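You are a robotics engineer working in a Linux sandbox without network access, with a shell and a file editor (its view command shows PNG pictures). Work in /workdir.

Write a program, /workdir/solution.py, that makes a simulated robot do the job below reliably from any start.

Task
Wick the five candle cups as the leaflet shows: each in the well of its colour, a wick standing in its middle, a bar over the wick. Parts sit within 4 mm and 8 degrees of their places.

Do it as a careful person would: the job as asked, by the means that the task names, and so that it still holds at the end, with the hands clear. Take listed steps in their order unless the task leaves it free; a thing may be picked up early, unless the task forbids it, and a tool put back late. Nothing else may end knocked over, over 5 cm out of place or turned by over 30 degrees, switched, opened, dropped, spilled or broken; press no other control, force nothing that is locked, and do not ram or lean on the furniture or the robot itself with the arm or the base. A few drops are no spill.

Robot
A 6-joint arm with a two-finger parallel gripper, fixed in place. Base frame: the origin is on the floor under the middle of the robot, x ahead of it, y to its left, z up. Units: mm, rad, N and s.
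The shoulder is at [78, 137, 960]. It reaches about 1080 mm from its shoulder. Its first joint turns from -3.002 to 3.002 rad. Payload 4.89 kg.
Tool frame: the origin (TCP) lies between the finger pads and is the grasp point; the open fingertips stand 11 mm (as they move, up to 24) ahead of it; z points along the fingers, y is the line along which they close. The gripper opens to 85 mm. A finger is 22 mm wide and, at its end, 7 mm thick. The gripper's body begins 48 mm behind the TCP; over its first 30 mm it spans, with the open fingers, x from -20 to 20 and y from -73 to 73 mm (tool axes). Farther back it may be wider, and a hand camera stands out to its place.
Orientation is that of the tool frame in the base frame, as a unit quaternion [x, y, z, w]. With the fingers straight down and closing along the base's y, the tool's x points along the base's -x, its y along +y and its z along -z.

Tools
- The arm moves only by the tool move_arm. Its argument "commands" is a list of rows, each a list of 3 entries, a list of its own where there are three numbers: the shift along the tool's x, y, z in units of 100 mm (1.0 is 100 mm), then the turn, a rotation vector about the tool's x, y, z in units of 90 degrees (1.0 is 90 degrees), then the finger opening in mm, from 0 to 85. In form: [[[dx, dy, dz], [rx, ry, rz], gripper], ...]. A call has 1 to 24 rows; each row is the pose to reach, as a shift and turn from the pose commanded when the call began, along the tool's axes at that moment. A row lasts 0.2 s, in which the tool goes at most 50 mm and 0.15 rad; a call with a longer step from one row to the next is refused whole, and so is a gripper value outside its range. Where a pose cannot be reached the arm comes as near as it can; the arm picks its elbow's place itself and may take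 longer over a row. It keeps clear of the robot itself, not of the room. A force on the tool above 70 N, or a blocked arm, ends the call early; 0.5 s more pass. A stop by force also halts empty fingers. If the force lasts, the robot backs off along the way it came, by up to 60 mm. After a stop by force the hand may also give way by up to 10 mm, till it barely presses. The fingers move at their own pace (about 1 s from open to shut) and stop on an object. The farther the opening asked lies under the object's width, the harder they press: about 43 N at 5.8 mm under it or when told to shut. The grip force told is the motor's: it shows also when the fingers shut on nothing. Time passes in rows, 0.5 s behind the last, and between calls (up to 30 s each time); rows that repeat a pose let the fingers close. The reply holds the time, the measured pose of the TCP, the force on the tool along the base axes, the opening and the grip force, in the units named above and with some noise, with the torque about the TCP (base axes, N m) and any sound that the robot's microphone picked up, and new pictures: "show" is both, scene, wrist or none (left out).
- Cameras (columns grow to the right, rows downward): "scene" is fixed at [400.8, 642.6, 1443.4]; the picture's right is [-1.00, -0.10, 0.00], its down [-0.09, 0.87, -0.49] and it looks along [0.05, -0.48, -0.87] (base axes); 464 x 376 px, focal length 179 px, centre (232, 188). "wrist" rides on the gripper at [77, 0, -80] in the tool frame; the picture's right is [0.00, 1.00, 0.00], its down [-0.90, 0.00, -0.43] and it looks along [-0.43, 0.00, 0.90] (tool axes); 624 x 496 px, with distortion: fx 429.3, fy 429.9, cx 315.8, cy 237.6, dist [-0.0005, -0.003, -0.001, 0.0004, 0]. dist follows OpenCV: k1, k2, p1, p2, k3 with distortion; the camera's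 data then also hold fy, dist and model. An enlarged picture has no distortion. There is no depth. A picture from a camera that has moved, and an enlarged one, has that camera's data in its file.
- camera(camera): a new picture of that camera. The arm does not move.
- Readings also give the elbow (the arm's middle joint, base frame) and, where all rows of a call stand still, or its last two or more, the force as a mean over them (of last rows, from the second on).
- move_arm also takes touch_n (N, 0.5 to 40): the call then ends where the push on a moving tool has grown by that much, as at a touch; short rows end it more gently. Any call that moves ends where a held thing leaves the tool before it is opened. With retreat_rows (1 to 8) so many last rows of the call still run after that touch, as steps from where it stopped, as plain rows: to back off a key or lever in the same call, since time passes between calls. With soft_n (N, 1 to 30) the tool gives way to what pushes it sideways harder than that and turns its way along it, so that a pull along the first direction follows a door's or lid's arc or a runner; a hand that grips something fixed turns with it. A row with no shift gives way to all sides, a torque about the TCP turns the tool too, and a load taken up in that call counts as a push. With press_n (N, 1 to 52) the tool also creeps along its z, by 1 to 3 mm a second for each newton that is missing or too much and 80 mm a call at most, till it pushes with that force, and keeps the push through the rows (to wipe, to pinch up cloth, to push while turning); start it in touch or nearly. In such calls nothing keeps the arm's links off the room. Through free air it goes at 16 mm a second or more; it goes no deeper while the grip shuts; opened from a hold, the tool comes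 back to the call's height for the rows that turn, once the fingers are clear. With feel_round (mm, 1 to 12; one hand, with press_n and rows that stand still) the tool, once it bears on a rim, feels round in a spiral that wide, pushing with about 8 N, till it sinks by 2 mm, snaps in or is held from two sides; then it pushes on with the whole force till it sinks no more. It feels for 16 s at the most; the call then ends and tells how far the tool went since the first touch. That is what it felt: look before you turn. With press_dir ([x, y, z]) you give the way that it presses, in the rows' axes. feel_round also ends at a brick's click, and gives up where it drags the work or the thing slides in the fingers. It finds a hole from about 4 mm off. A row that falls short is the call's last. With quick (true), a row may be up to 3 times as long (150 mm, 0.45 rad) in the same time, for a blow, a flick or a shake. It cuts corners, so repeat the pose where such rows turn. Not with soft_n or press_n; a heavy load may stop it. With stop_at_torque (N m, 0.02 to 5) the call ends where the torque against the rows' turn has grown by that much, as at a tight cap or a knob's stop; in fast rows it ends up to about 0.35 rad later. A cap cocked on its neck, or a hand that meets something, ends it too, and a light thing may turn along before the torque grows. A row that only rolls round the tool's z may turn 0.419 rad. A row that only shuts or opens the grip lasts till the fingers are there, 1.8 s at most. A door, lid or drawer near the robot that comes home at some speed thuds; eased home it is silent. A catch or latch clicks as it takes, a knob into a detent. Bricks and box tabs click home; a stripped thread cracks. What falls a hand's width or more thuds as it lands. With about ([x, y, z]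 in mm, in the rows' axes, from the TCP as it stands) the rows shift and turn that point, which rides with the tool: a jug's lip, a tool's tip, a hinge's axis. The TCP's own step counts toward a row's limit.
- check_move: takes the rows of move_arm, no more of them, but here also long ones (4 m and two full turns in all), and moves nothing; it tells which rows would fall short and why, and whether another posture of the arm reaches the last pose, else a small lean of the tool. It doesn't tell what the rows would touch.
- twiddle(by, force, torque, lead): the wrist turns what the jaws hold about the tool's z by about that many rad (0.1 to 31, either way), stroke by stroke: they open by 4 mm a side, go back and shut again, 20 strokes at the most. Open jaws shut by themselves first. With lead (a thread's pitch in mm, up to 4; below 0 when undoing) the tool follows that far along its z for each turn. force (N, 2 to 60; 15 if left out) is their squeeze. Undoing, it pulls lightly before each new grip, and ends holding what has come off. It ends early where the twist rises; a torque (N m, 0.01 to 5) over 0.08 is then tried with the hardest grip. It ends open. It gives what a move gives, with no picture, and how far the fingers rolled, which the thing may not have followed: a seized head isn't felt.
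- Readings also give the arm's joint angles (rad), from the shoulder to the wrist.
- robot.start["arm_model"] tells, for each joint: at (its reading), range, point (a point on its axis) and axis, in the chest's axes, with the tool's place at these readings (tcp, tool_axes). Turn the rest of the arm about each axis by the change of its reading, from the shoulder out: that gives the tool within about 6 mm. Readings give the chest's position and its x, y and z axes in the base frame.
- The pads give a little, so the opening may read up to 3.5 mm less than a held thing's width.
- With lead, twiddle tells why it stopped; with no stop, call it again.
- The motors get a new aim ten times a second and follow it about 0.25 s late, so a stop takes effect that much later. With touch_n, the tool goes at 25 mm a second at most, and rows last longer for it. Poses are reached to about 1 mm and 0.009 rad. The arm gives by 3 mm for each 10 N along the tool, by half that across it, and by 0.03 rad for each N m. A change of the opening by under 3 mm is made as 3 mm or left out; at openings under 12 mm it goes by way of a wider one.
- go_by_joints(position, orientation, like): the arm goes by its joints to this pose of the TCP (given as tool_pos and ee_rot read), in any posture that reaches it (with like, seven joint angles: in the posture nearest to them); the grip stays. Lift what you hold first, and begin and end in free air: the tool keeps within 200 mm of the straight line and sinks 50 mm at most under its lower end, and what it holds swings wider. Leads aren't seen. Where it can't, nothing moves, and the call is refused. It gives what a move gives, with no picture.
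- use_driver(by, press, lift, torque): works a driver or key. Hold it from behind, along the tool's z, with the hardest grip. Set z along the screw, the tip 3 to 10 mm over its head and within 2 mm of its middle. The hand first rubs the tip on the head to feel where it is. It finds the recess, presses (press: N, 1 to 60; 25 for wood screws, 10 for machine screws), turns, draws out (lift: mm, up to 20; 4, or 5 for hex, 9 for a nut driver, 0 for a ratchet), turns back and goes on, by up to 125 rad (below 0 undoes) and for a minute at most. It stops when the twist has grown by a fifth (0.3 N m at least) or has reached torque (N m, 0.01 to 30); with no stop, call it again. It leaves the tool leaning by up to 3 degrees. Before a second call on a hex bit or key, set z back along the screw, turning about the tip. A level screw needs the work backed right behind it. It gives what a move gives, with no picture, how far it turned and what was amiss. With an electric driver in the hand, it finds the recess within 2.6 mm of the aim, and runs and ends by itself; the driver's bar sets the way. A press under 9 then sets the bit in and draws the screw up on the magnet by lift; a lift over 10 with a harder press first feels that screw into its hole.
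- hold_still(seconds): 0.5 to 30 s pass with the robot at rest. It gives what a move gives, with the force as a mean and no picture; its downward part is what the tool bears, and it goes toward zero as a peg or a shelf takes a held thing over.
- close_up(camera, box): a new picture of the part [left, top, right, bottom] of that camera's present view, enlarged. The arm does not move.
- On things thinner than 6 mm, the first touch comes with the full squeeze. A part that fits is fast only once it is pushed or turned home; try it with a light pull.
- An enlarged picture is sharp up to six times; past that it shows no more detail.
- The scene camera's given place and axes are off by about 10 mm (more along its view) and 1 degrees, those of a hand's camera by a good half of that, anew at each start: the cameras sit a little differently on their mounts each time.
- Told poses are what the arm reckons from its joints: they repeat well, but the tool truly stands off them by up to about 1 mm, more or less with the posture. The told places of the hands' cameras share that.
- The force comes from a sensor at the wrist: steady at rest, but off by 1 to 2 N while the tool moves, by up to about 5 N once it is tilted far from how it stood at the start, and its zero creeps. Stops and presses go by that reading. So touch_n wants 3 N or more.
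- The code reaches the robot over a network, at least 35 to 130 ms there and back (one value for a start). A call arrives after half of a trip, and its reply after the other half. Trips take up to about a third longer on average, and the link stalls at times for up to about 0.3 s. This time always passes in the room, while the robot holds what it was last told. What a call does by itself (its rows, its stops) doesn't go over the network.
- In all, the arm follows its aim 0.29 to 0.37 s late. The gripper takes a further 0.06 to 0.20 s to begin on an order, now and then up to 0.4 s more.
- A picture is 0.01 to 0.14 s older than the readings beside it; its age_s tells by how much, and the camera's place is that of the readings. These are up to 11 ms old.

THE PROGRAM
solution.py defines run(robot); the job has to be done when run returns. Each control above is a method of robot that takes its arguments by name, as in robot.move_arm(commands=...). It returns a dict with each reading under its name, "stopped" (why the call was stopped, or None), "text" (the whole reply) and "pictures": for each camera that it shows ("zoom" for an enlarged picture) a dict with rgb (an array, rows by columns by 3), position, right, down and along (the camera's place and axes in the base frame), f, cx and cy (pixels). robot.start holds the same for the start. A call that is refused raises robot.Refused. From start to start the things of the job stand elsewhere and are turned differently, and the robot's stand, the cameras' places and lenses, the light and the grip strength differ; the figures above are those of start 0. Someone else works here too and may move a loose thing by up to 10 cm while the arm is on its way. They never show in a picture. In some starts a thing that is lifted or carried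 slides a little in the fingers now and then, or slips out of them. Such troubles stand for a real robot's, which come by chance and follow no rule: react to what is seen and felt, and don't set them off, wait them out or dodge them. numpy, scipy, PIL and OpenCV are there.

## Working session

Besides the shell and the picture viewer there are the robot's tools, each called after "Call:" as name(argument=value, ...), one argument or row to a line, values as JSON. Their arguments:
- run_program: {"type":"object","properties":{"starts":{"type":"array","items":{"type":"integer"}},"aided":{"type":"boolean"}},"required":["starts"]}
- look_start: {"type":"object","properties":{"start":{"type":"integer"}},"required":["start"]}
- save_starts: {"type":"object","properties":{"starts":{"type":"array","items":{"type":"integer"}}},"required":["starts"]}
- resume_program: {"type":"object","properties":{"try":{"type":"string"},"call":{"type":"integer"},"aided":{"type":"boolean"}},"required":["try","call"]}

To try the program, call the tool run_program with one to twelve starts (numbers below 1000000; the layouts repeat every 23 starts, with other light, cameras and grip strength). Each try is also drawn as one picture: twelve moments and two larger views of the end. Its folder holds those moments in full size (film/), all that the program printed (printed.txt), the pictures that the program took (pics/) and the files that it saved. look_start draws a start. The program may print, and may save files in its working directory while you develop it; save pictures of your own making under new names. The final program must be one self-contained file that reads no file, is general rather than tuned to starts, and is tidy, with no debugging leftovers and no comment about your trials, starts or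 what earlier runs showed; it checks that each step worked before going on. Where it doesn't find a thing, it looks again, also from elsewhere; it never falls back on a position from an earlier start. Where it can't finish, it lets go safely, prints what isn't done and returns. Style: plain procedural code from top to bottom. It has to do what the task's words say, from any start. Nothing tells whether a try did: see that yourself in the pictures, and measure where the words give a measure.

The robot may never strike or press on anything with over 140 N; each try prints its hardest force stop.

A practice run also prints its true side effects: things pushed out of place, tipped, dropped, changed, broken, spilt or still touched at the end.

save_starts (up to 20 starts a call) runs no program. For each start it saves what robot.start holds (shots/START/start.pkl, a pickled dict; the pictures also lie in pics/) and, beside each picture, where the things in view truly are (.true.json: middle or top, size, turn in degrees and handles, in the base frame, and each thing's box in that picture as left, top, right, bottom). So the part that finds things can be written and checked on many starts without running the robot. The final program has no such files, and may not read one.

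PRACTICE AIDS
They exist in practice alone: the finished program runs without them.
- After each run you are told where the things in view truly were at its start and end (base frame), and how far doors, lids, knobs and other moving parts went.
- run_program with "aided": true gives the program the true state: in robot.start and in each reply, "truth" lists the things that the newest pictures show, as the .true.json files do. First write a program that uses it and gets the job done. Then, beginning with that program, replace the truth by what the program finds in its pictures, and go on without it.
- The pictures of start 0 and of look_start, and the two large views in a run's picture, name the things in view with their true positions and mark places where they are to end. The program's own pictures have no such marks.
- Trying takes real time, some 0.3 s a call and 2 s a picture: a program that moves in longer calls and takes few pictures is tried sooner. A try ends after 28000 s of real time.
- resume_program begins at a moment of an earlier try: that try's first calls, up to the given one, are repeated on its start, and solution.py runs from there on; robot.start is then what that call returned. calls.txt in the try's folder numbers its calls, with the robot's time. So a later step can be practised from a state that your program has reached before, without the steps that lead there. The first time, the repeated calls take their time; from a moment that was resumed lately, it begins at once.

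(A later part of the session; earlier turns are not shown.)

View /workdir/tmp/x1.png

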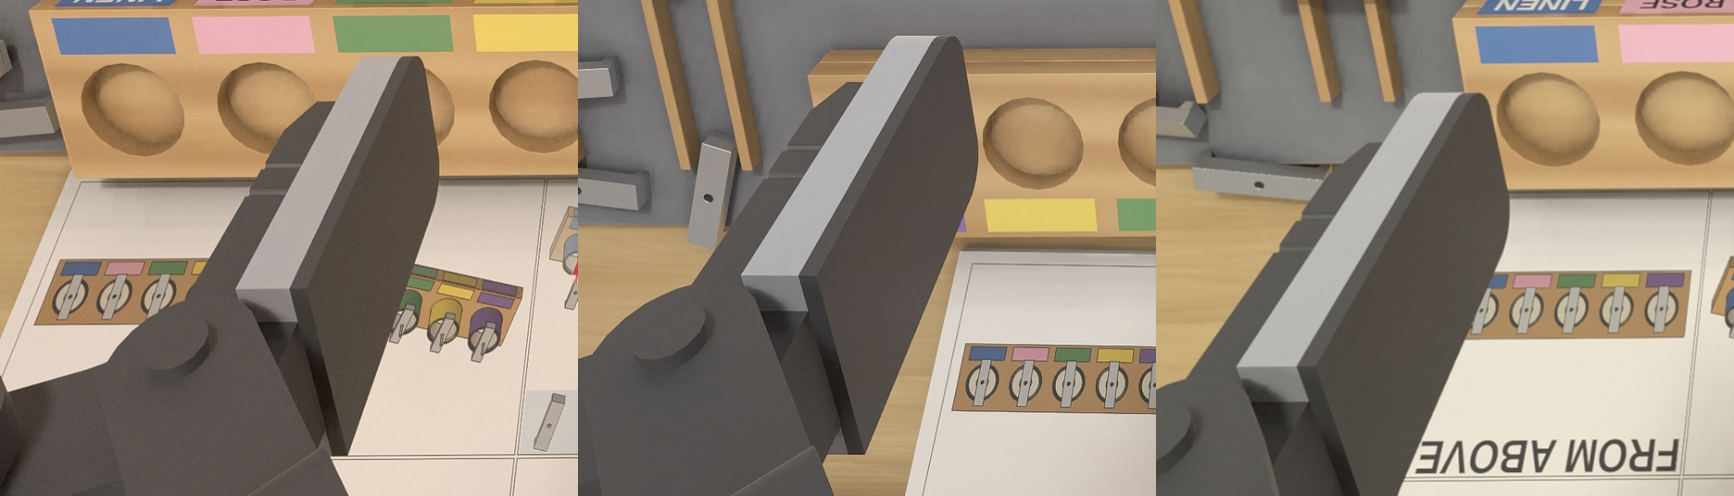

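View /workdir/tmp/x2.png

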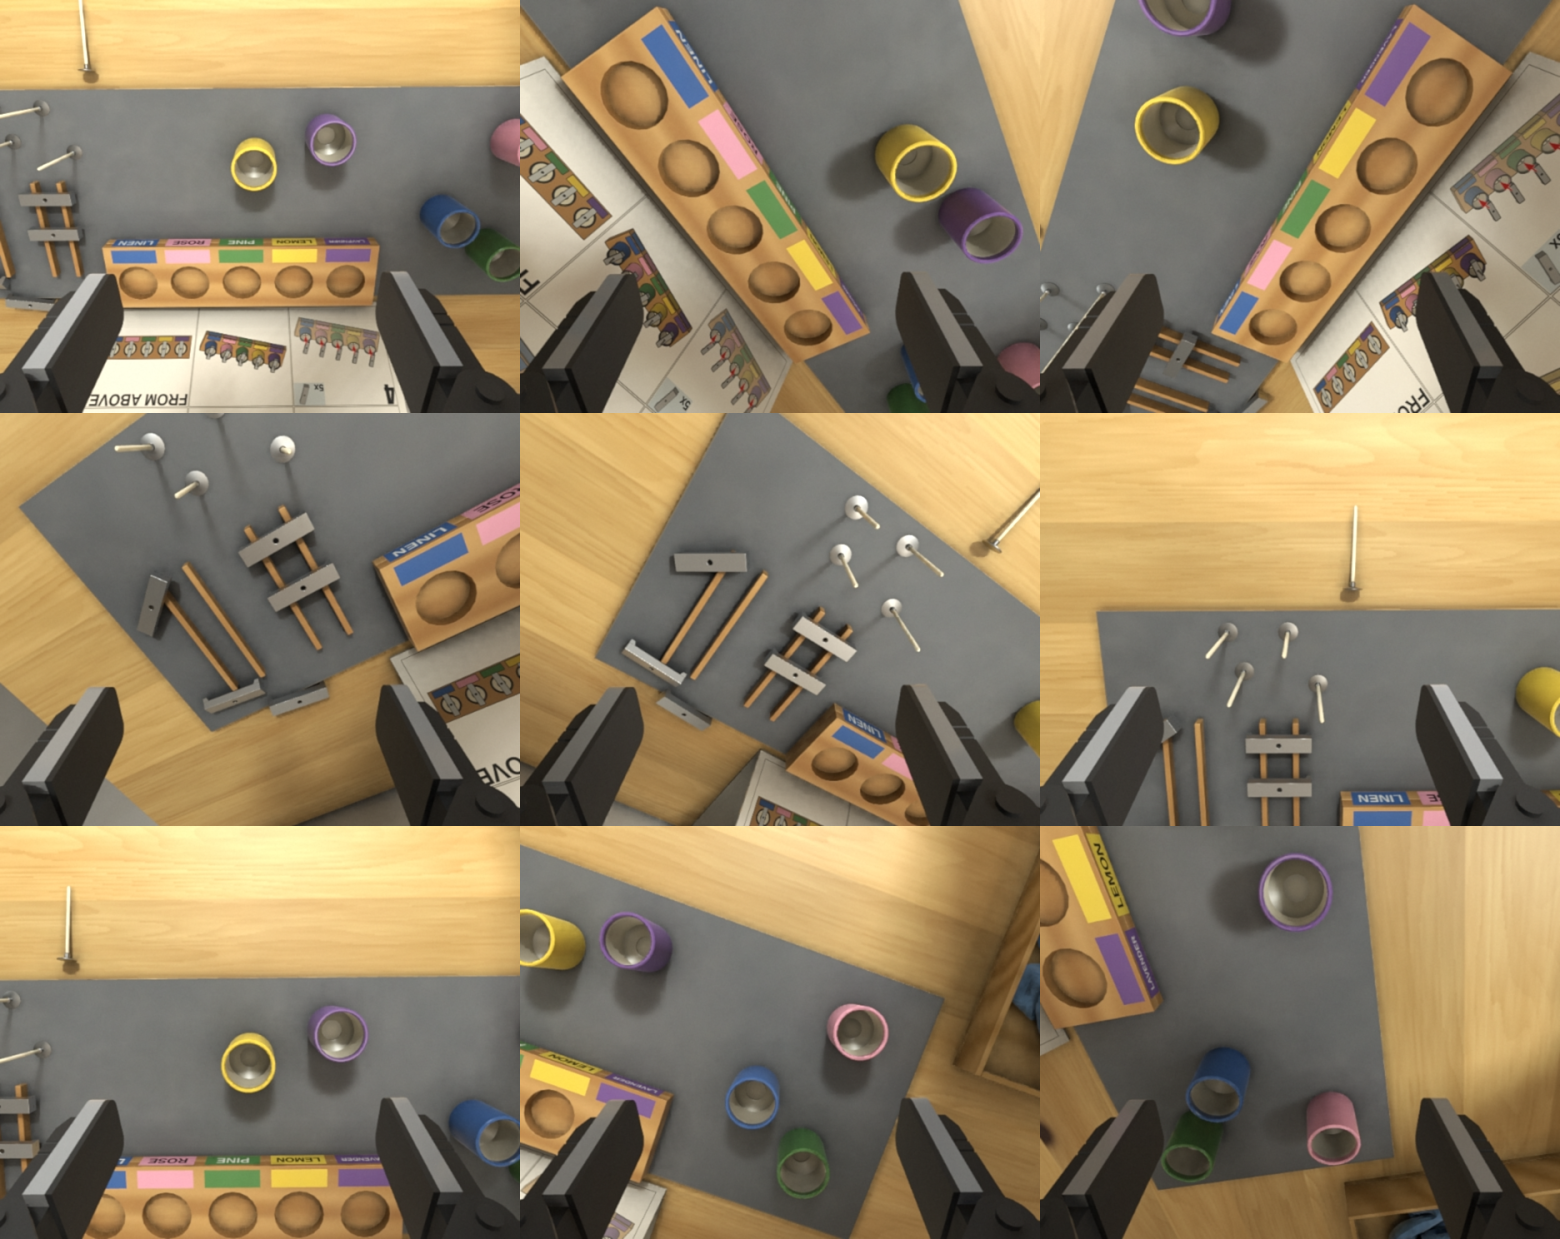

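```bash
mkdir -p /workdir/src; cd /workdir; cat > tmp/core0.py <<'E'
import numpy as np, cv2, pickle
from types import SimpleNamespace as Record
from scipy.spatial.transform import Rotation
from scipy.optimize import least_squares
def frame(R=np.eye(3),p=(0,0,0)):
    T=np.eye(4); T[:3,:3]=R; T[:3,3]=p; return T
def twist(v): return frame(Rotation.from_rotvec(v[3:]).as_matrix(),v[:3])
def apply(T,P): return P@T[:3,:3].T+T[:3,3]
inv=np.linalg.inv
def mkview(pic,gap=85):
    K=np.array([[pic['f'],0,pic['cx']],[0,pic.get('fy',pic['f']),pic['cy']],[0,0,1]])
    rgb=pic['rgb']
    if 'dist' in pic: rgb=cv2.undistort(rgb,K,np.array(pic['dist']))
    im=cv2.GaussianBlur(rgb.astype(np.float32),(0,0),0.7)
    gx=cv2.Sobel(im,-1,1,0,ksize=3)/8; gy=cv2.Sobel(im,-1,0,1,ksize=3)/8
    R=Rotation.from_matrix(np.c_[pic['right'],pic['down'],pic['along']]).as_matrix()
    return Record(K=K,rgb=rgb,gx=gx,gy=gy,told=frame(R,pic['position']),gap=gap)
def proj(v,cam,P):
    Q=apply(inv(cam),P)@v.K.T; return Q[:,:2]/Q[:,2:]
def samp(im,uv):
    return cv2.remap(im,uv[...,0].astype(np.float32),uv[...,1].astype(np.float32),cv2.INTER_CUBIC)
def match(v,cam,P,T,L):
    uv=proj(v,cam,P); d=proj(v,cam,P+T*0.1)-uv; d/=np.linalg.norm(d,axis=1)[:,None]; n=np.c_[-d[:,1],d[:,0]]
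    s=np.arange(-L,L+.1,.5); q=uv[:,None]+s[None,:,None]*n[:,None]
    gx,gy=samp(v.gx,q),samp(v.gy,q)
    e=np.linalg.norm(gx*n[:,None,:1]+gy*n[:,None,1:],axis=2)
    k=np.clip(np.argmax(e*np.exp(-.5*(s/L)**2),1),1,len(s)-2); i=np.arange(len(P))
    a,b,c=e[i,k-1],e[i,k],e[i,k+1]
    off=s[k]+.5*np.clip(.5*(a-c)/np.minimum(a-2*b+c,-1e-6),-1,1)
    ok=(b>5)&(uv[:,0]>8)&(uv[:,1]>8)&(uv[:,0]<615)&(uv[:,1]<487)
    return uv+off[:,None]*n,n,ok
def seg(a,b,n):
    a,b=np.array(a,float),np.array(b,float); t=np.linspace(.1,.9,n)[:,None]
    return np.c_[a+t*(b-a),np.tile((b-a)/np.linalg.norm(b-a),(n,1))]
def circ(c,r,n):
    a=np.arange(n)*2*np.pi/n
    return np.c_[c[0]+r*np.cos(a),c[1]+r*np.sin(a),0*a+c[2],-np.sin(a),np.cos(a),0*a]
def rect(cx,cy,z,w,h,n,m):
    c=[(cx-w/2,cy-h/2,z),(cx+w/2,cy-h/2,z),(cx+w/2,cy+h/2,z),(cx-w/2,cy+h/2,z)]
    return np.vstack([seg(c[k],c[(k+1)%4],(n,m)[k%2]) for k in range(4)])
E
cat > tmp/geo.py <<'E'
import sys; sys.path.insert(0,'tmp')
from core0 import *
np.set_printoptions(precision=2,suppress=True,linewidth=170)
def jig(d):
    pitch,ly,lw,lh,wy,wr,lz=d
    return np.vstack([np.vstack([rect(k*pitch,ly,lz,lw,lh,8,4),circ((k*pitch,wy,0),wr,24)]) for k in range(-2,3)]+[rect(0,0,0,370,96,30,10)])
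def fing(d,g=85):
    yi,yo,zb=d; out=[]
    for s in (-1,1):
        out+=[seg((11,s*(g/2+yi),zb),(11,s*(g/2+yi),zb+34),14),seg((11,s*(g/2+yo),zb),(11,s*(g/2+yo),zb+34),14),seg((11,s*(g/2+yi+.7),zb),(11,s*(g/2+yo-.7),zb),6)]
    return np.vstack(out)
a=np.arcsin(.43); NOM=frame(np.array([[0,1,0],[-np.cos(a),0,-np.sin(a)],[-np.sin(a),0,np.cos(a)]]).T,(77,0,-80))
for s in (0,1,12,14,17,20):
    os=[pickle.load(open(f'runs/007_start{s}/v{k}.pkl','rb')) for k in range(9)]
    vs=[mkview(o['pictures']['wrist']) for o in os]
    ms=[inv(frame(Rotation.from_quat(o['ee_rot']).as_matrix(),o['tool_pos']))@v.told for o,v in zip(os,vs)]
    t=[t for t in os[0]['truth'] if t['name']=='pouring jig'][0]
    x=np.r_[t['centre'][:2],775,0,0,np.radians(t['yaw']),np.zeros(6),72,-33,60,20,9.5,26.8,0]
    use=[vs[k] for k in (0,1,2,3,4,6,7,8)]
    for L in (14,14,10,10,6,6,4,3,2,2):
        M=jig(x[12:]); J=twist(x[:6]); ms_=[]
        for v in use:
            q,n,ok=match(v,v.told@twist(x[6:12]),apply(J,M[:,:3]),M[:,3:]@J[:3,:3].T,L)
            ok&=~((q[:,1]>290)&((q[:,0]<200)|(q[:,0]>440)))
            ms_.append((q,n,ok))
        def res(x):
            P=apply(twist(x[:6]),jig(x[12:])[:,:3])
            return np.concatenate([((proj(v,v.told@twist(x[6:12]),P)-q)*n).sum(1)[ok] for v,(q,n,ok) in zip(use,ms_)]+[(x[12:]-[72,-33,60,20,9.5,26.8,0])*(1000 if L>4 else .1)])
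        r=least_squares(res,x,loss='cauchy',f_scale=L/4,x_scale='jac'); x=r.x
    print(s,'jig',x[:3],np.degrees(x[3:6]),'mount',x[6:9],np.degrees(x[9:12]),'dims',x[12:],'med %.2f'%np.median(abs(r.fun)),len(r.fun))
    cam=np.mean(ms,0)@twist(x[6:12]); y=np.array([0,1.3,7.5,-26.5,0.])
    for L in (6,6,4,3,2):
        M=fing(y[1:4]); ms_=[match(v,frame(p=(y[4],y[0],0))@cam,M[:,:3],M[:,3:],L) for v in vs]
        r=least_squares(lambda y:np.concatenate([((proj(v,frame(p=(y[4],y[0],0))@cam,fing(y[1:4])[:,:3])-q)*n).sum(1)[ok] for v,(q,n,ok) in zip(vs,ms_)]),y,loss='cauchy',f_scale=L/4); y=r.x
    print('    fingers dy,yi,yo,zb,dx',y,'med %.2f'%np.median(abs(r.fun)),'nom',np.mean(ms,0)[:3,3],np.mean(ms,0)[:3,2]*100)
E
time python3 tmp/geo.py
```

```text
0 jig [404.71 684.41 773.46] [-0.05 -0.08 -0.  ] mount [ -3.29   0.41 -11.31] [-0.05  0.16  0.36] dims [ 72.01 -33.92  59.94  19.97   8.02  26.67   0.51] med 0.12 1240
    fingers dy,yi,yo,zb,dx [ -6147.03  77896.34  86956.31 114491.71 123965.58] med 0.12 nom [ 76.31  -0.27 -80.07] [-43.02  -0.03  90.27]
1 jig [301.45 720.23 773.47] [  -0.     0.1 -179. ] mount [-0.79  3.82 -5.92] [ 0.12  0.17 -0.36] dims [ 72.06 -34.23  60.03  19.94   7.89  26.71   0.5 ] med 0.13 1275
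    fingers dy,yi,yo,zb,dx [-127222.34 -306734.3   124726.44    6428.86   -9219.63] med nan nom [ 76.37   0.22 -80.02] [-42.99  -0.16  90.29]
12 jig [254.73 683.33 774.16] [ 0.12 -0.04 -0.02] mount [ 5.76 -0.99 -2.4 ] [ 0.09 -0.08  0.41] dims [ 71.97 -33.95  59.93  19.93   7.99  26.59   0.65] med 0.12 1314
    fingers dy,yi,yo,zb,dx [ 5071302.91 42951530.33 47960434.02 54092723.05 66399077.23] med 0.09 nom [ 77.59   0.14 -79.78] [-43.17  -0.02  90.2 ]
14 jig [106.02 683.46 774.11] [ 0.14  0.02 -0.03] mount [2.38 2.87 7.95] [-0.05 -0.54  0.31] dims [ 72.05 -34.03  59.98  19.93   7.93  26.65   0.58] med 0.12 1208
    fingers dy,yi,yo,zb,dx [  47174.21  812739.07  908145.08  885979.41 1097505.85] med 0.09 nom [ 77.33  -0.34 -79.92] [-42.95  -0.08  90.31]
17 jig [354.91 674.64 774.2 ] [ 0.04 -0.05 -0.25] mount [-2.   -2.43 15.32] [0.01 0.34 0.14] dims [ 71.95 -33.92  59.92  19.93   8.01  26.65   0.6 ] med 0.13 1177
    fingers dy,yi,yo,zb,dx [ -1.31  30.57  39.73 -48.23  40.34] med nan nom [ 76.41  -0.2  -80.14] [-42.94  -0.04  90.31]
20 jig [405.58 683.31 773.32] [ 0.1  -0.04 -0.01] mount [ 1.04 -5.63 -3.4 ] [-0.29  0.1  -0.17] dims [ 72.02 -33.99  59.97  19.96   7.96  26.63   0.6 ] med 0.12 1208
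    fingers dy,yi,yo,zb,dx [ 1.19e+08  4.00e+09 -9.02e+09 -9.59e+08  6.58e+09] med nan nom [ 77.43   0.2  -79.86] [-43.04  -0.09  90.26]
numpy/_core/fromnumeric.py:3860: RuntimeWarning: Mean of empty slice.
  return _methods._mean(a, axis=axis, dtype=dtype,
numpy/_core/_methods.py:144: RuntimeWarning: invalid value encountered in scalar divide
  ret = ret.dtype.type(ret / rcount)

real	0m12.786s
user	0m17.783s
sys	0m0.444s
```

```bash
cd /workdir; sed -i 's/frame(p=(y\[4\],y\[0\],0))/frame(p=(0,y[0],0))/g; s/y=np.array(\[0,1.3,7.5,-26.5,0.\])/y=np.array([0,1.3,7.5,-26.5])/; s/for L in (6,6,4,3,2)/for L in (5,4,4,3,2)/' tmp/geo.py; python3 tmp/geo.py 2>/dev/null| grep fingers | cut -c1-80
```

```text
    fingers dy,yi,yo,zb,dx [  0.12   1.38   6.42 -25.97] med 0.07 nom [ 76.31  -
    fingers dy,yi,yo,zb,dx [  0.27   1.25   6.25 -26.34] med 0.07 nom [ 76.37   
    fingers dy,yi,yo,zb,dx [ -0.63   1.81   6.94 -25.69] med 0.06 nom [ 77.59   
    fingers dy,yi,yo,zb,dx [  0.55   2.19   7.33 -25.27] med 0.07 nom [ 77.33  -
    fingers dy,yi,yo,zb,dx [   0.15    1.62    6.66 -106.31] med nan nom [ 76.41
    fingers dy,yi,yo,zb,dx [  0.09   2.05   7.2  -27.36] med 0.05 nom [ 77.43   
```

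```bash
cd /workdir; python3 - <<'E' 2>/dev/null
exec(open('tmp/geo.py').read().split("for s in (0,1,12")[0])
D=[pickle.load(open(f'runs/005_start6/c{k}.pkl','rb')) for k in range(8)]
vs=[mkview(d[0]) for d in D]
x=np.r_[205,684,774,0,0,0,np.zeros(6)]; M=jig([72,-34,60,20,8,26.65,.55])
for L in (14,14,10,10,6,6,4,3,2,2):
    J=twist(x[:6]); ms_=[]
    for v in vs:
        q,n,ok=match(v,v.told@twist(x[6:12]),apply(J,M[:,:3]),M[:,3:]@J[:3,:3].T,L)
        ms_.append((q,n,ok&~((q[:,1]>290)&((q[:,0]<200)|(q[:,0]>440)))))
    r=least_squares(lambda x:np.concatenate([((proj(v,v.told@twist(x[6:12]),apply(twist(x[:6]),M[:,:3]))-q)*n).sum(1)[ok] for v,(q,n,ok) in zip(vs,ms_)]),x,loss='cauchy',f_scale=L/4,x_scale='jac'); x=r.x
print(x[:3],x[6:9],np.degrees(x[9:]),np.median(abs(r.fun)))
gs=[85,70.6,52.3,35.1,16.4,4.3,0]; G=[pickle.load(open(f'runs/005_start6/g{g}.pkl','rb')) for g in (85,70,52,35,16,4,0)]
vs=[mkview(d[0]) for d in G]
cam=np.mean([inv(frame(d[3],d[2]))@v.told for d,v in zip(G,vs)],0)@twist(x[6:12]); print(cam[:3,3])
y=np.r_[0,0,1.5,6.6,np.interp(gs,[0,16,52,66,85],[24,24.1,20.6,17.3,11])-37.2]
f=lambda y,k:fing([y[2],y[3],y[4+k]],gs[k])
C=lambda y:frame(p=(y[0],y[1],0))@cam
for L in (5,4,3,3,2,2):
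    ms_=[match(v,C(y),f(y,k)[:,:3],f(y,k)[:,3:],L) for k,v in enumerate(vs)]
    r=least_squares(lambda y:np.concatenate([((proj(v,C(y),f(y,k)[:,:3])-q)*n).sum(1)[ok] for k,(v,(q,n,ok)) in enumerate(zip(vs,ms_))]),y,loss='cauchy',f_scale=L/4); y=r.x
print(y,np.median(abs(r.fun)))
for k,(v,(q,n,ok)) in enumerate(zip(vs,ms_)):
    e=((proj(v,C(y),f(y,k)[:,:3])-q)*n).sum(1); print(gs[k],e[[0,13,14,27,30,34,47,48,61,64]])
def box(lo,hi): return np.array([[a,b,c] for a in (lo[0],hi[0]) for b in (lo[1],hi[1]) for c in (lo[2],hi[2])],float)
ims=[]
for k in (0,2,4):
    im=np.clip((vs[k].rgb[:,:,::-1]/255.)**.6*255,0,255).astype(np.uint8).copy(); h=gs[k]/2; t=y[4+k]+37.2
    for s in (-1,1):
        for B in (box((-11,h,t-37.5),(11,h+7,t)),box((-7.5,h+7,t-37.5),(7.5,h+13,t-11)),box((-14,h+2,t-62),(14,h+19,t-36))):
            cv2.polylines(im,[cv2.convexHull(proj(vs[k],C(y),B*[1,s,1]).round().astype(np.int32))],True,(0,0,255))
        for yy in range(10,80,10):
            for zz in range(-60,-10,10):
                u=proj(vs[k],C(y),np.array([[19.5,s*yy,zz]]))[0]
                if s==1: cv2.circle(im,(int(u[0]),int(u[1])),2,(0,255,0) if zz==-30 or yy==50 else (255,0,0),-1)
    ims.append(im[280:])
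cv2.imwrite('tmp/x1.png',cv2.resize(np.vstack(ims),None,fx=1.5,fy=1.5))
E
```

```text
[202.74 684.33 775.12] [-1.42 -3.18 -5.68] [-0.19  0.09 -0.41] 0.11590430245076434
[ 82.1   -0.47 -83.98]
[ -0.02  -1.54   1.58   6.64 -26.68 -21.72 -17.08 -14.69 -13.5  -13.57 -13.91] 0.3765828145506402
85 [ 0.11  0.26 -0.04  0.07  1.97 -1.08 -0.51 -1.21 -0.4   0.14]
70.6 [-1.01 -0.54 -1.07 -0.91  0.21  0.37  0.59  0.22  0.63  1.3 ]
52.3 [-0.27  0.04 -0.33 -0.23  1.1  -0.08  0.35 -0.2   0.35  0.17]
35.1 [ 0.4   0.46  0.18  0.22  0.49 -0.48 -0.07 -0.42  0.16  0.49]
16.4 [-0.31  0.09 -0.27 -0.31  0.21  0.43  0.67  0.23  0.66  0.18]
4.3 [ 0.53  0.79  0.61  0.5   0.22 -0.51 -0.03 -0.55  0.05  0.18]
0 [-1.99 -1.99 -1.32 -1.98 -0.04  2.    2.    1.98  1.99  0.33]
```

View /workdir/tmp/x1.png

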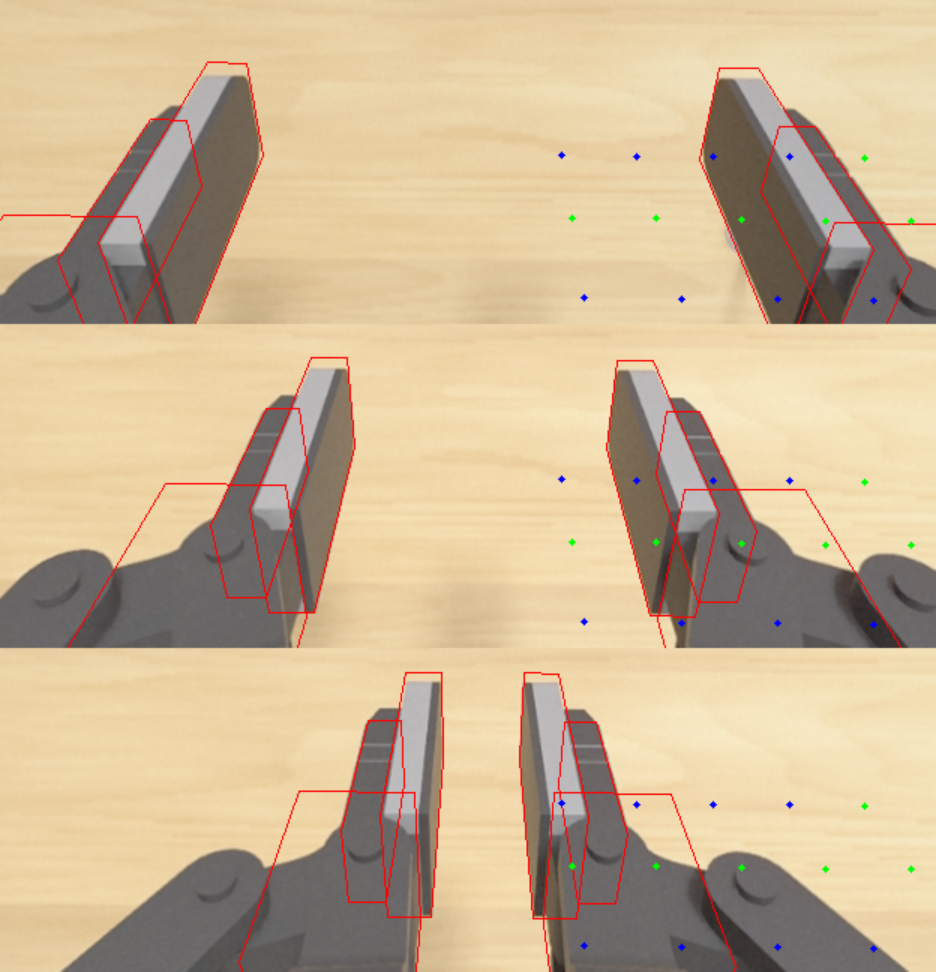

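```bash
cd /workdir; cat > src/a_shapes.py <<'E'
"""Wick five candle cups: cups into the wells of their colours, then wicks, then bars.

Lengths are in mm. A pose is a 4 x 4 matrix in the base frame. A part's own frame lies at its
middle, with z pointing up when it stands as it should.
"""
import itertools
from types import SimpleNamespace as Record

import cv2
import numpy as np
from numpy.linalg import inv, norm
from scipy.spatial.transform import Rotation

X, Y, Z = np.eye(3)

# The jig's and the board's frames lie in their top faces, with x along their length.
JIG_SIZE = (370, 96, 25)
WELLS = np.array([(72.0 * k, 8, 0) for k in range(-2, 3)])
LABELS = np.array([(72.0 * k, -34, 0.5) for k in range(-2, 3)])
WELL_DEPTH = 14
BOARD_SIZE = (860, 300, 9)
RAILS = [(x, 35, 6) for x in (233, 267, 333, 367)]
RAIL_SIZE = (6, 160, 12)
HALF_HEIGHT = {"cup": 27.5, "wick": 40, "bar": 6}
ROD_RADIUS = 1.75
BAR_PROFILE = [(33, 6), (-33, 6), (-33, -6), (-28.7, -6), (-27, -2), (27, -2), (28.7, -6), (33, -6)]


# ---------------------------------------------------------------- poses

def frame(rotation=np.eye(3), position=(0, 0, 0)):
    pose = np.eye(4)
    pose[:3, :3], pose[:3, 3] = rotation, position
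    return pose


def shift(*offset):
    return frame(position=offset)


def turn(axis, degrees):
    return frame(Rotation.from_rotvec(np.radians(degrees) * np.asarray(axis)).as_matrix())


def twist(vector):
    return frame(Rotation.from_rotvec(vector[3:]).as_matrix(), vector[:3])


def twist_of(pose):
    return np.r_[pose[:3, 3], Rotation.from_matrix(pose[:3, :3]).as_rotvec()]


def carry(pose, points):
    return np.asarray(points) @ pose[:3, :3].T + pose[:3, 3]


def unit(vector):
    return vector / (norm(vector, axis=-1, keepdims=True) + 1e-12)


def angle(a, b):
    return np.degrees(np.arccos(np.clip(unit(a) @ unit(b), -1, 1)))


def heading(vector):
    return np.degrees(np.arctan2(vector[1], vector[0]))


def distance(a, b):
    return norm(a[:3, 3] - b[:3, 3])


def about_axis(position, axis):
    """Pose of a round part with this axis; its y is level."""
    return shift(*position) @ turn(Z, heading(axis)) @ turn(Y, angle(axis, Z))


def grid(*axes):
    return np.array(list(itertools.product(*axes)), float)


def span(half, step):
    return np.arange(-half, half + 0.01, step)


# ---------------------------------------------------------------- outlines
# An outline's row holds a point, the edge's direction and the normals of the two faces there.

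def line(a, b, normal, other=None, step=4.0):
    a, b = np.array(a, float), np.array(b, float)
    count = max(2, int(norm(b - a) / step))
    along = (np.arange(count)[:, None] + 0.5) / count
    rest = np.r_[unit(b - a), normal, normal if other is None else other]
    return np.c_[a + along * (b - a), np.tile(rest, (count, 1))]


def ring(centre, radius, count, up=0, out=0):
    """A circle between a face looking up (1) or down (-1) and one looking out (1) or in (-1)."""
    turns = 2 * np.pi * np.arange(count) / count
    spokes = np.c_[np.cos(turns), np.sin(turns), np.zeros(count)]
    return np.c_[centre + radius * spokes, np.cross(Z, spokes),
                 np.tile(up * Z, (count, 1)), out * spokes]


def rectangle(centre, length, width, step):
    corners = centre + np.array([(1, 1, 0), (-1, 1, 0), (-1, -1, 0), (1, -1, 0)]) * (length / 2, width / 2, 0)
    return np.vstack([line(corners[k - 1], corners[k], Z, step=step) for k in range(4)])


def bar_edges():
    corners = np.array([(x, 0, z) for x, z in BAR_PROFILE])
    normals = unit(np.cross(Y, np.roll(corners, 1, axis=0) - corners)) * -1
    edges = [ring(6 * Z, 2.75, 12, up=1), ring(-2 * Z, 5, 12, up=-1)]
    for k, corner in enumerate(corners):
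        edges += [line(corners[k - 1] + side, corner + side, normals[k], side) for side in (8 * Y, -8 * Y)]
        if corner[2] != -2:
            edges.append(line(corner - 8 * Y, corner + 8 * Y, normals[k], normals[(k + 1) % 8]))
    return np.vstack(edges)


def finger_edges():
    """The light strips on the sides of the fully open fingers, in the tool's frame."""
    edges = []
    for side in (1, -1):
        edges += [line((11, side * y, -24), (11, side * y, 4), X, step=2) for y in (44.1, 49.2)]
        edges.append(line((11, side * 44.7, -26.2), (11, side * 48.6, -26.2), X, step=0.5))
    return np.vstack(edges)


EDGES = {
    "jig": np.vstack([rectangle(np.zeros(3), *JIG_SIZE[:2], 8)]
                     + [rectangle(label, 60, 20, 6) for label in LABELS]
                     + [ring(well, 26.65, 24, up=1) for well in WELLS]),
    "board": np.vstack([rectangle(np.zeros(3), *BOARD_SIZE[:2], 12)]
                       + [rectangle(rail + 6 * Z, *RAIL_SIZE[:2], 16) for rail in RAILS]),
    "fingers": finger_edges(),
    "cup": np.vstack([ring(26.9 * Z, 25.7, 36, up=1, out=1), ring(-26.9 * Z, 25.7, 36, up=-1, out=1)]),
    "wick": ring(-39.5 * Z, 10, 20, up=1, out=1),
    "bar": bar_edges(),
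}
CUP_LIP = ring(26.9 * Z, 22.8, 36, out=1)
CUP_LINING = ring(22.5 * Z, 22.4, 36, out=-1)


def outline(kind, eye):
    """The edges that show from the point eye, in the thing's own frame."""
    edges = [EDGES[kind]]
    if kind in ("cup", "wick"):
        radius, low, high = (26, -25, 25) if kind == "cup" else (ROD_RADIUS, -33, 38)
        toward = unit(eye * (1, 1, 0))
        side = np.cross(Z, toward)
        sine = radius / max(norm(eye[:2]), radius)
        if sine < 0.9:
            for sign in (1, -1):
                foot = radius * (sine * toward + sign * np.sqrt(1 - sine ** 2) * side)
                edges.append(line(foot + low * Z, foot + high * Z, unit(eye)))
        if kind == "cup" and eye[2] > 40:
            edges += [CUP_LIP, CUP_LINING]
        if kind == "wick":
            end = 38.6 * Z + 1.4 * np.cross(unit(eye - 40 * Z), side)
            edges.append(line(end - 0.4 * side, end + 0.4 * side, unit(eye), step=0.2))
    edges = np.vstack(edges)
    sight = eye - edges[:, :3]
    return edges[((sight * edges[:, 6:9]).sum(1) > 0) | ((sight * edges[:, 9:]).sum(1) > 0)]


def fingertip(gap):
    """How far the fingertips stand ahead of the TCP at this opening."""
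    return np.interp(gap, (0, 16, 35, 52, 66, 85), (23.8, 24.1, 22.9, 20.5, 17.2, 11))


def finger_boxes(gap):
    """Lowest and highest corners of boxes around the finger on the tool's +y side."""
    half, tip = gap / 2, fingertip(gap)
    return [((-11, half, tip - 38), (11, half + 7, tip)),
            ((-7.5, half + 7, tip - 38), (7.5, half + 13, tip - 9)),
            ((-14, half + 1, tip - 62), (14, half + 19, tip - 36)),
            ((-20, half + 12, tip - 85), (20, half + 31 + 0.2 * (85 - gap), tip - 44))]

E
cat > src/b_vision.py <<'E'

# ---------------------------------------------------------------- pictures

def make_view(picture, tool, gap, mount):
    """An undistorted picture with its edge strengths and the camera's corrected pose."""
    lens = np.array([[picture["f"], 0, picture["cx"]],
                     [0, picture.get("fy", picture["f"]), picture["cy"]], [0, 0, 1]])
    rgb = cv2.undistort(picture["rgb"], lens, np.array(picture.get("dist", np.zeros(5))))
    smooth = cv2.GaussianBlur(rgb.astype(np.float32), (0, 0), 0.7)
    gx, gy = cv2.Sobel(smooth, -1, 1, 0) / 8, cv2.Sobel(smooth, -1, 0, 1) / 8
    axes = Rotation.from_matrix(np.c_[picture["right"], picture["down"], picture["along"]])
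    view = Record(lens=lens, rgb=smooth, tool=tool, gap=gap,
                  told=frame(axes.as_matrix(), picture["position"]),
                  tensor=np.dstack([(gx * gx).sum(2), (gx * gy).sum(2), (gy * gy).sum(2)]))
    set_mount(view, mount)
    return view


def set_mount(view, mount):
    """Correct the camera's pose and mark the pixels that the fingers leave free."""
    view.camera = view.told @ mount
    view.free = np.zeros(view.rgb.shape[:2], np.uint8)
    view.free[4:-4, 4:-4] = 1
    for (low, high), side in itertools.product(finger_boxes(view.gap), (1, -1)):
        corners = project(view, carry(view.tool, grid(*zip(low, high)) * (1, side, 1)))
        cv2.fillConvexPoly(view.free, cv2.convexHull(corners.astype(np.int32)), 0)
    view.free = cv2.erode(view.free, np.ones((5, 5), np.uint8))


def project(view, points):
    rays = (points - view.camera[:3, 3]) @ (view.camera[:3, :3] @ view.lens.T)
    return rays[..., :2] / np.maximum(rays[..., 2:], 1)


def on_level(view, pixels, height):
    """Where the rays through these pixels meet the level plane at this height."""
    rays = np.c_[pixels, np.ones(len(pixels))] @ inv(view.lens).T @ view.camera[:3, :3].T
    return view.camera[:3, 3] + rays * (height - view.camera[2, 3]) / np.minimum(rays[:, 2:], -0.05)


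def sample(image, pixels, mode=cv2.INTER_LINEAR):
    maps = np.atleast_2d(pixels[..., 0]), np.atleast_2d(pixels[..., 1])
    values = cv2.remap(image, maps[0].astype(np.float32), maps[1].astype(np.float32), mode)
    return values.reshape(pixels.shape[:-1] + image.shape[2:])


def in_sight(view, points):
    return sample(view.free, project(view, points), cv2.INTER_NEAREST) > 0


def hue_and_saturation(rgb):
    hsv = cv2.cvtColor(np.float32(rgb).reshape(-1, 1, 3), cv2.COLOR_RGB2HSV).reshape(np.shape(rgb))
    return hsv[..., 0], hsv[..., 1]


def hue_gap(a, b):
    return abs((a - b + 180) % 360 - 180)


def colour_at(views, points):
    """The median colour of those of the points that the views show."""
    seen = np.vstack([sample(view.rgb, project(view, points))[in_sight(view, points)] for view in views])
    return np.median(seen, axis=0) if len(seen) else np.zeros(3)


# ---------------------------------------------------------------- fitting outlines to pictures

def drawn(view, kind, pose, floor=-np.inf):
    """The outline's points above the floor, their pixels and the pixels' normals."""
    edges = outline(kind, carry(inv(pose), view.camera[:3, 3]))
    points = carry(pose, edges[:, :3])
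    edges, points = edges[points[:, 2] > floor], points[points[:, 2] > floor]
    pixels = project(view, points)
    along = unit(project(view, points + 0.1 * edges[:, 3:6] @ pose[:3, :3].T) - pixels)
    return points, pixels, along[:, ::-1] * (-1, 1)


def strength(tensor, normal):
    """How much steeper the picture is across a line with this normal than along it."""
    nx, ny = normal[..., 0], normal[..., 1]
    across = tensor[..., 0] * nx * nx + 2 * tensor[..., 1] * nx * ny + tensor[..., 2] * ny * ny
    along = tensor[..., 0] + tensor[..., 2] - across
    return np.maximum(np.sqrt(np.maximum(across, 0)) - np.sqrt(np.maximum(along, 0)), 0)


def evidence(steepness):
    return steepness ** 2 / (steepness ** 2 + 16)


def match(view, kind, pose, reach, floor=-np.inf):
    """For each outline point in sight: the picture's edge within reach (pixels) across it."""
    points, pixels, normals = drawn(view, kind, pose, floor)
    total = len(points)
    if kind != "fingers" and total:
        keep = in_sight(view, points)
        points, pixels, normals = points[keep], pixels[keep], normals[keep]
    if len(points) < 6:
        return None
    steps = span(reach + 0.5, 0.5)
    tensor = sample(view.tensor, pixels[:, None] + steps[:, None] * normals[:, None], cv2.INTER_CUBIC)
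    profile = strength(tensor, normals[:, None])
    before, here, after = profile[:, :-2], profile[:, 1:-1], profile[:, 2:]
    merit = (here >= before) * (here > after) * evidence(here) * here ** 0.25
    best = np.arange(len(points)), np.argmax(merit * np.exp(-(steps[1:-1] / reach) ** 2), axis=1)
    bend = np.minimum(before[best] - 2 * here[best] + after[best], -1e-6)
    offset = steps[1:-1][best[1]] + np.clip(0.25 * (before[best] - after[best]) / bend, -0.25, 0.25)
    return Record(points=points, pixels=pixels, normals=normals, offset=offset,
                  weight=evidence(here[best]) * (merit[best] > 0), share=len(points) / total)


def equations(view, found, reach, about):
    """Weighted rows that tell how a twist in the frame `about` moves the outline onto the edges."""
    rays = (found.points - view.camera[:3, 3]) @ view.camera[:3, :3]
    slope = found.normals * np.diag(view.lens)[:2] / rays[:, 2:]
    pull = np.c_[slope, -(slope * rays[:, :2]).sum(1) / rays[:, 2]] @ view.camera[:3, :3].T @ about[:3, :3]
    weight = np.sqrt(found.weight / (1 + (3 * found.offset / reach) ** 2))
    rows = np.c_[pull, np.cross(carry(inv(about), found.points), pull)]
    return rows * weight[:, None], found.offset * weight


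def fit(views, kind, pose, reaches=(5, 5, 4, 3, 2, 2), floor=-np.inf, prior=None, slack=None):
    """Draw a pose onto the pictures' edges; slack (mm, rad) ties it to the prior pose."""
    prior = pose if prior is None else prior
    stiffness = np.diag(1 / np.array((10, 10, 10, 0.5, 0.5, 0.5) if slack is None else slack))
    for reach in reaches:
        rows, sides = [stiffness], [stiffness @ twist_of(inv(pose) @ prior)]
        for view in views:
            found = match(view, kind, pose, reach, floor)
            if found:
                row, side = equations(view, found, reach, pose)
                rows.append(row)
                sides.append(side)
        pose = pose @ twist(np.linalg.lstsq(np.vstack(rows), np.concatenate(sides), rcond=None)[0])
    return pose


def agreement(view, kind, pose, floor=-np.inf, share=0.5):
    """The part of the outline that lies on edges of the picture; None if too little is in sight."""
    found = match(view, kind, pose, 3, floor)
    if not found or found.share < share:
        return None
    leeway = max(0.9, 190 / distance(view.camera, pose))
    return np.mean(found.weight * np.exp(-0.5 * (found.offset / leeway) ** 2))


def score(views, kind, pose, floor=-np.inf, least=1):
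    """The mean agreement of the views, without the worst third, in which the thing may be hidden."""
    marks = sorted((m for m in (agreement(view, kind, pose, floor) for view in views) if m is not None),
                   reverse=True)
    return np.mean(marks[:len(marks) - len(marks) // 3]) if len(marks) >= least else 0.0


def coarse_tensor(view, blur):
    """Edge directions with evened-out strength, spread by so many pixels."""
    if not hasattr(view, "spread"):
        view.spread = {}
    if blur not in view.spread:
        power = view.tensor[..., :1] + view.tensor[..., 2:]
        even = view.tensor / (power + 30)
        ridge = np.dstack([even[..., 0] - even[..., 2], 2 * even[..., 1]])
        view.spread[blur] = cv2.GaussianBlur(ridge, (0, 0), blur) * (0.5 + 0.5 * blur)
    return view.spread[blur]


def sweep(views, kind, pose, offsets, blur, floor=-np.inf):
    """The best of many shifts (base axes) of a pose, with a rough mark for it."""
    total, count = np.zeros(len(offsets)), np.full(len(offsets), 20.0)
    for view in views:
        points, _, normals = drawn(view, kind, pose, floor)
        if len(points) == 0:
            continue
        pixels = project(view, points + offsets[:, None])
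        doubled = np.c_[normals[:, 0] ** 2 - normals[:, 1] ** 2, 2 * normals[:, 0] * normals[:, 1]]
        free = sample(view.free, pixels, cv2.INTER_NEAREST) if kind != "fingers" else 1.0
        marks = np.clip((sample(coarse_tensor(view, blur), pixels) * doubled).sum(2), 0, 1)
        total += (marks * free).sum(1)
        count += (np.ones_like(marks) * free).sum(1)
    best = np.argmax(total / count)
    return shift(*offsets[best]) @ pose, total[best] / count[best]


def best_fit(views, kind, guesses, offsets, blur, tries=3, floor=-np.inf, least=1, slack=None):
    """Sweep every guess, fit the most promising ones, and give the best pose with its score."""
    swept = sorted((sweep(views, kind, guess, offsets, blur, floor) for guess in guesses),
                   key=lambda pair: -pair[1])
    reaches = (2 * blur + 2, 2 * blur + 1, 4, 3, 3, 2, 2)
    poses = [fit(views, kind, pose, reaches, floor, slack=slack) for pose, _ in swept[:tries]]
    return max(((pose, score(views, kind, pose, floor, least)) for pose in poses), key=lambda pair: pair[1])


# ---------------------------------------------------------------- the jig, the camera's mount, the board

def spot_jig(view):
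    """A rough pose of the jig from its row of coloured labels, or None."""
    hue, saturation = hue_and_saturation(view.rgb)
    blobs = []
    for low, high in ((44, 70), (80, 170), (190, 245), (250, 310), (315, 368)):
        mask = (hue_gap(hue, (low + high) / 2) < (high - low) / 2) & (saturation > 0.22) & (view.free > 0)
        mask = cv2.morphologyEx(np.uint8(mask), cv2.MORPH_OPEN, np.ones((7, 7), np.uint8))
        _, _, stats, centres = cv2.connectedComponentsWithStats(mask)
        blobs += [(low, centre) for centre, area in zip(centres[1:], stats[1:, 4]) if 200 < area < 6000]
    eye, guesses = view.camera[:3, 3], []
    spots = [(colour, on_level(view, [centre], eye[2] - 1)[0] - eye) for colour, centre in blobs]
    for (colour, a), (other, b) in itertools.permutations(spots, 2):
        drop = 72 / norm(b - a)
        if colour == other or not 250 < drop < 650:
            continue
        for k in range(4):
            guess = shift(*(eye + drop * a)) @ turn(Z, heading(b - a)) @ shift(*-LABELS[k])
            near = {c for c, spot in spots
                    if norm(carry(guess, LABELS) - eye - drop * spot, axis=1).min() < 12}
            if len(near) >= 3:
                guesses.append(guess)
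    if not guesses:
        return None
    offsets = grid(span(6, 3), span(6, 3), span(12, 6))
    pose, mark = best_fit([view], "jig", guesses, offsets, 3, tries=5, slack=(20, 20, 20, 0.02, 0.02, 0.5))
    return pose if mark > 0.4 else None


def calibrate(views, jig):
    """The camera's true pose relative to its told one, from the jig and the fingers, and the jig."""
    mount = np.eye(4)
    for stage, reach in enumerate((14, 14, 10, 10, 6, 6, 4, 3, 4, 4, 3, 2, 2, 2)):
        if stage == 8:
            mount = centre_on_fingers(views, mount)
        rows, sides = [np.diag([0.01] * 3 + [1] * 3 + [0.05] * 3 + [20] * 3)], [np.zeros(12)]
        for view in views:
            set_mount(view, mount)
            found = match(view, "jig", jig, reach)
            if found:
                row, side = equations(view, found, reach, jig)
                rows.append(np.c_[row, -equations(view, found, reach, view.camera)[0]])
                sides.append(side)
            if stage >= 8:
                row, side = equations(view, match(view, "fingers", view.tool, reach), reach, view.camera)
                rows.append(np.c_[0 * row, -row])
                sides.append(side)
        step = np.linalg.lstsq(np.vstack(rows), np.concatenate(sides), rcond=None)[0]
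        jig, mount = jig @ twist(step[:6]), mount @ twist(step[6:])
    for view in views:
        set_mount(view, mount)
    return mount, shift(*jig[:3, 3]) @ turn(Z, heading(jig[:3, 0]))


def centre_on_fingers(views, mount):
    """Shift the mount so that the fingers' outline falls on them."""
    offsets, found = grid(span(3, 0.5), span(3, 0.5), span(4, 1)), []
    for view in views:
        set_mount(view, mount)
        axes = view.camera[:3, :3]
        pose, _ = sweep([view], "fingers", view.tool, offsets @ axes.T, 1.5)
        found.append((view.tool[:3, 3] - pose[:3, 3]) @ axes)
    return mount @ shift(*np.median(found, axis=0))


def facing_robot(jig):
    """The jig's frame, turned so that its y points away from the robot."""
    return jig if jig[:2, 1] @ jig[:2, 3] > 0 else jig @ turn(Z, 180)


def find_board(views, jig):
    guesses = [facing_robot(jig) @ shift(0, -100, -JIG_SIZE[2]) @ turn(Z, yaw) for yaw in span(8, 2)]
    pose, _ = best_fit(views, "board", guesses, grid(span(120, 8), span(120, 8), [0]), 4,
                       slack=(20, 20, 0.01, 1e-5, 1e-5, 0.5))
    return shift(*pose[:3, 3]) @ turn(Z, heading(pose[:3, 0]))


def label_colours(views, jig):
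    patch = grid(span(20, 10), span(5, 5), [0])
    return np.array([colour_at(views, carry(jig, label + patch)) for label in LABELS])

E
cat > tmp/dev.py <<'E'
import sys,glob,pickle,time,json
import numpy as np, cv2
for f in sorted(glob.glob('/workdir/src/[a-y]_*.py')): exec(compile(open(f).read(),f,'exec'))
np.set_printoptions(precision=1,suppress=True,linewidth=170)
def toolof(o): return frame(Rotation.from_quat(o['ee_rot']).as_matrix(),o['tool_pos'])
def vof(o,mount=np.eye(4)): return make_view(o['pictures']['wrist'],toolof(o),o['finger_gap'],mount)
def overlay(v,items,sc=1,crop=None,floor=-1e9):
    im=np.uint8(np.clip(v.rgb,0,255))[:,:,::-1].copy(); im[v.free==0]=im[v.free==0]//4*3
    im=cv2.resize(im,None,fx=sc,fy=sc,interpolation=cv2.INTER_CUBIC)
    for kind,pose in items:
        for u in drawn(v,kind,pose,floor)[1]:
            if abs(u).max()<2000: cv2.circle(im,tuple(np.int32(((u+.5)*sc-.5)*16)),int(16*(1 if sc>1 else .7)),(0,0,255),-1,cv2.LINE_AA,4)
    if crop:
        c=np.int32(project(v,crop[0][:3,3])*sc); im=cv2.getRectSubPix(im,(crop[1],crop[1]),(float(c[0]),float(c[1])))
    return im
def sheet(ims,cols,out='/workdir/tmp/x1.png'):
    ims=list(ims)
    while len(ims)%cols: ims.append(np.zeros_like(ims[0]))
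    cv2.imwrite(out,np.vstack([np.hstack(ims[k:k+cols]) for k in range(0,len(ims),cols)]))
E
cat > tmp/t1.py <<'E'
exec(open('tmp/dev.py').read())
cal={}
for s in (0,1,12,14,17,20):
    os_=[pickle.load(open(f'runs/007_start{s}/v{k}.pkl','rb')) for k in range(9)]
    vs=[vof(o) for o in os_]; t=time.time()
    js=[spot_jig(v) for v in vs[:3]]; t1=time.time()
    j=[x for x in js if x is not None][0]
    m,j=calibrate(vs[:3],j); m3=twist_of(m); j3=j[:3,3]
    m,j=calibrate(vs,j); t2=time.time(); b=find_board(vs,j)
    print(s,[None if x is None else np.round(x[2,3]) for x in js],'3:',m3[:3],np.degrees(m3[3:])*10,j3,'9:',m[:3,3],np.degrees(twist_of(m)[3:])*10,j[:3,3],'%.1f'%heading(j[:3,0]),'sc %.2f %.2f'%(score(vs,'jig',j),np.mean([agreement(v,'fingers',v.tool) for v in vs])))
    print('    board',b[:3,3],'%.1f %.2f'%(heading(b[:3,0]),score(vs,'board',b)),np.round(hue_and_saturation(label_colours(vs,j))[0]),hue_and_saturation(label_colours(vs,j))[1]*10,'t %.1f %.1f %.1f'%(t1-t,t2-t1,time.time()-t2))
    cal[s]=(m,j,b,label_colours(vs,j))
pickle.dump(cal,open('tmp/cal.pkl','wb'))
E
python3 tmp/t1.py
```

```text
0 [np.float64(763.0), np.float64(763.0), np.float64(763.0)] 3: [ -3.3  -0.2 -13. ] [-2.5  1.6  4.3] [404.9 684.3 775.4] 9: [ -3.1   0.1 -12.1] [-1.4  1.4  3.4] [404.7 684.3 774.5] -0.0 sc 0.93 0.70
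    board [404.5 585.9 749.5] 0.0 0.53 [290.  44.  96. 355. 219.] [3.4 6.9 4.2 3.3 4.7] t 0.4 0.4 2.1
1 [np.float64(768.0), np.float64(767.0), np.float64(767.0)] 3: [-0.4 -0.   0.5] [-0.1  1.  -4.3] [301.4 720.2 766.6] 9: [-0.4  3.3 -6.5] [ 0.3  1.  -3.5] [301.6 720.2 774.1] -179.0 sc 0.92 0.78
    board [305.7 636.6 749.1] -0.0 0.68 [276.  46. 104. 348. 219.] [3.9 6.7 4.2 3.1 5.2] t 0.5 0.4 1.7
12 [np.float64(773.0), np.float64(773.0), np.float64(773.0)] 3: [ 4.6 -0.3 -2.3] [2.  1.1 4.2] [254.7 683.5 773.9] 9: [ 4.7 -0.4 -2.5] [1.6 0.8 4.1] [254.6 683.4 774.3] 0.0 sc 0.93 0.67
    board [254.2 585.1 749.3] 0.0 0.53 [282.  47. 103. 352. 217.] [3.3 6.7 4.2 2.9 5.2] t 0.4 0.4 2.0
14 [np.float64(782.0), np.float64(780.0), np.float64(781.0)] 3: [2.9 7.1 0.4] [ 0.4 -6.2  1.3] [105.8 683.5 782.5] 9: [3.2 3.9 7.7] [ 0.7 -6.7  3.1] [106.1 683.6 774.3] -0.1 sc 0.92 0.66
    board [106.  584.9 749.3] -0.0 0.66 [293.  44.  96. 352. 219.] [3.2 7.  4.3 3.2 4.9] t 0.4 0.4 1.9
17 [np.float64(790.0), np.float64(789.0), np.float64(789.0)] 3: [-2.1 -1.4 12.3] [-0.1  3.7  1.6] [354.9 674.7 777.4] 9: [-1.6 -0.9 12.1] [0.4 2.8 1.7] [355.  674.7 777.4] -0.3 sc 0.94 0.53
    board [354.3 576.5 752.4] -0.3 0.46 [279.  47. 103. 350. 219.] [3.6 6.6 4.1 3.  5.1] t 0.5 0.4 2.0
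20 [np.float64(771.0), np.float64(772.0), np.float64(772.0)] 3: [ 0.9 -5.5 -1.4] [-1.2  1.2 -3.5] [405.4 683.4 771.1] 9: [ 1.  -4.2 -4.2] [-1.5  1.1 -1.8] [405.6 683.4 774.2] 0.0 sc 0.94 0.72
    board [405.4 584.8 749.2] -0.0 0.52 [276.  49. 105. 348. 218.] [3.5 6.4 4.  3.  5.2] t 0.6 0.4 1.8
```

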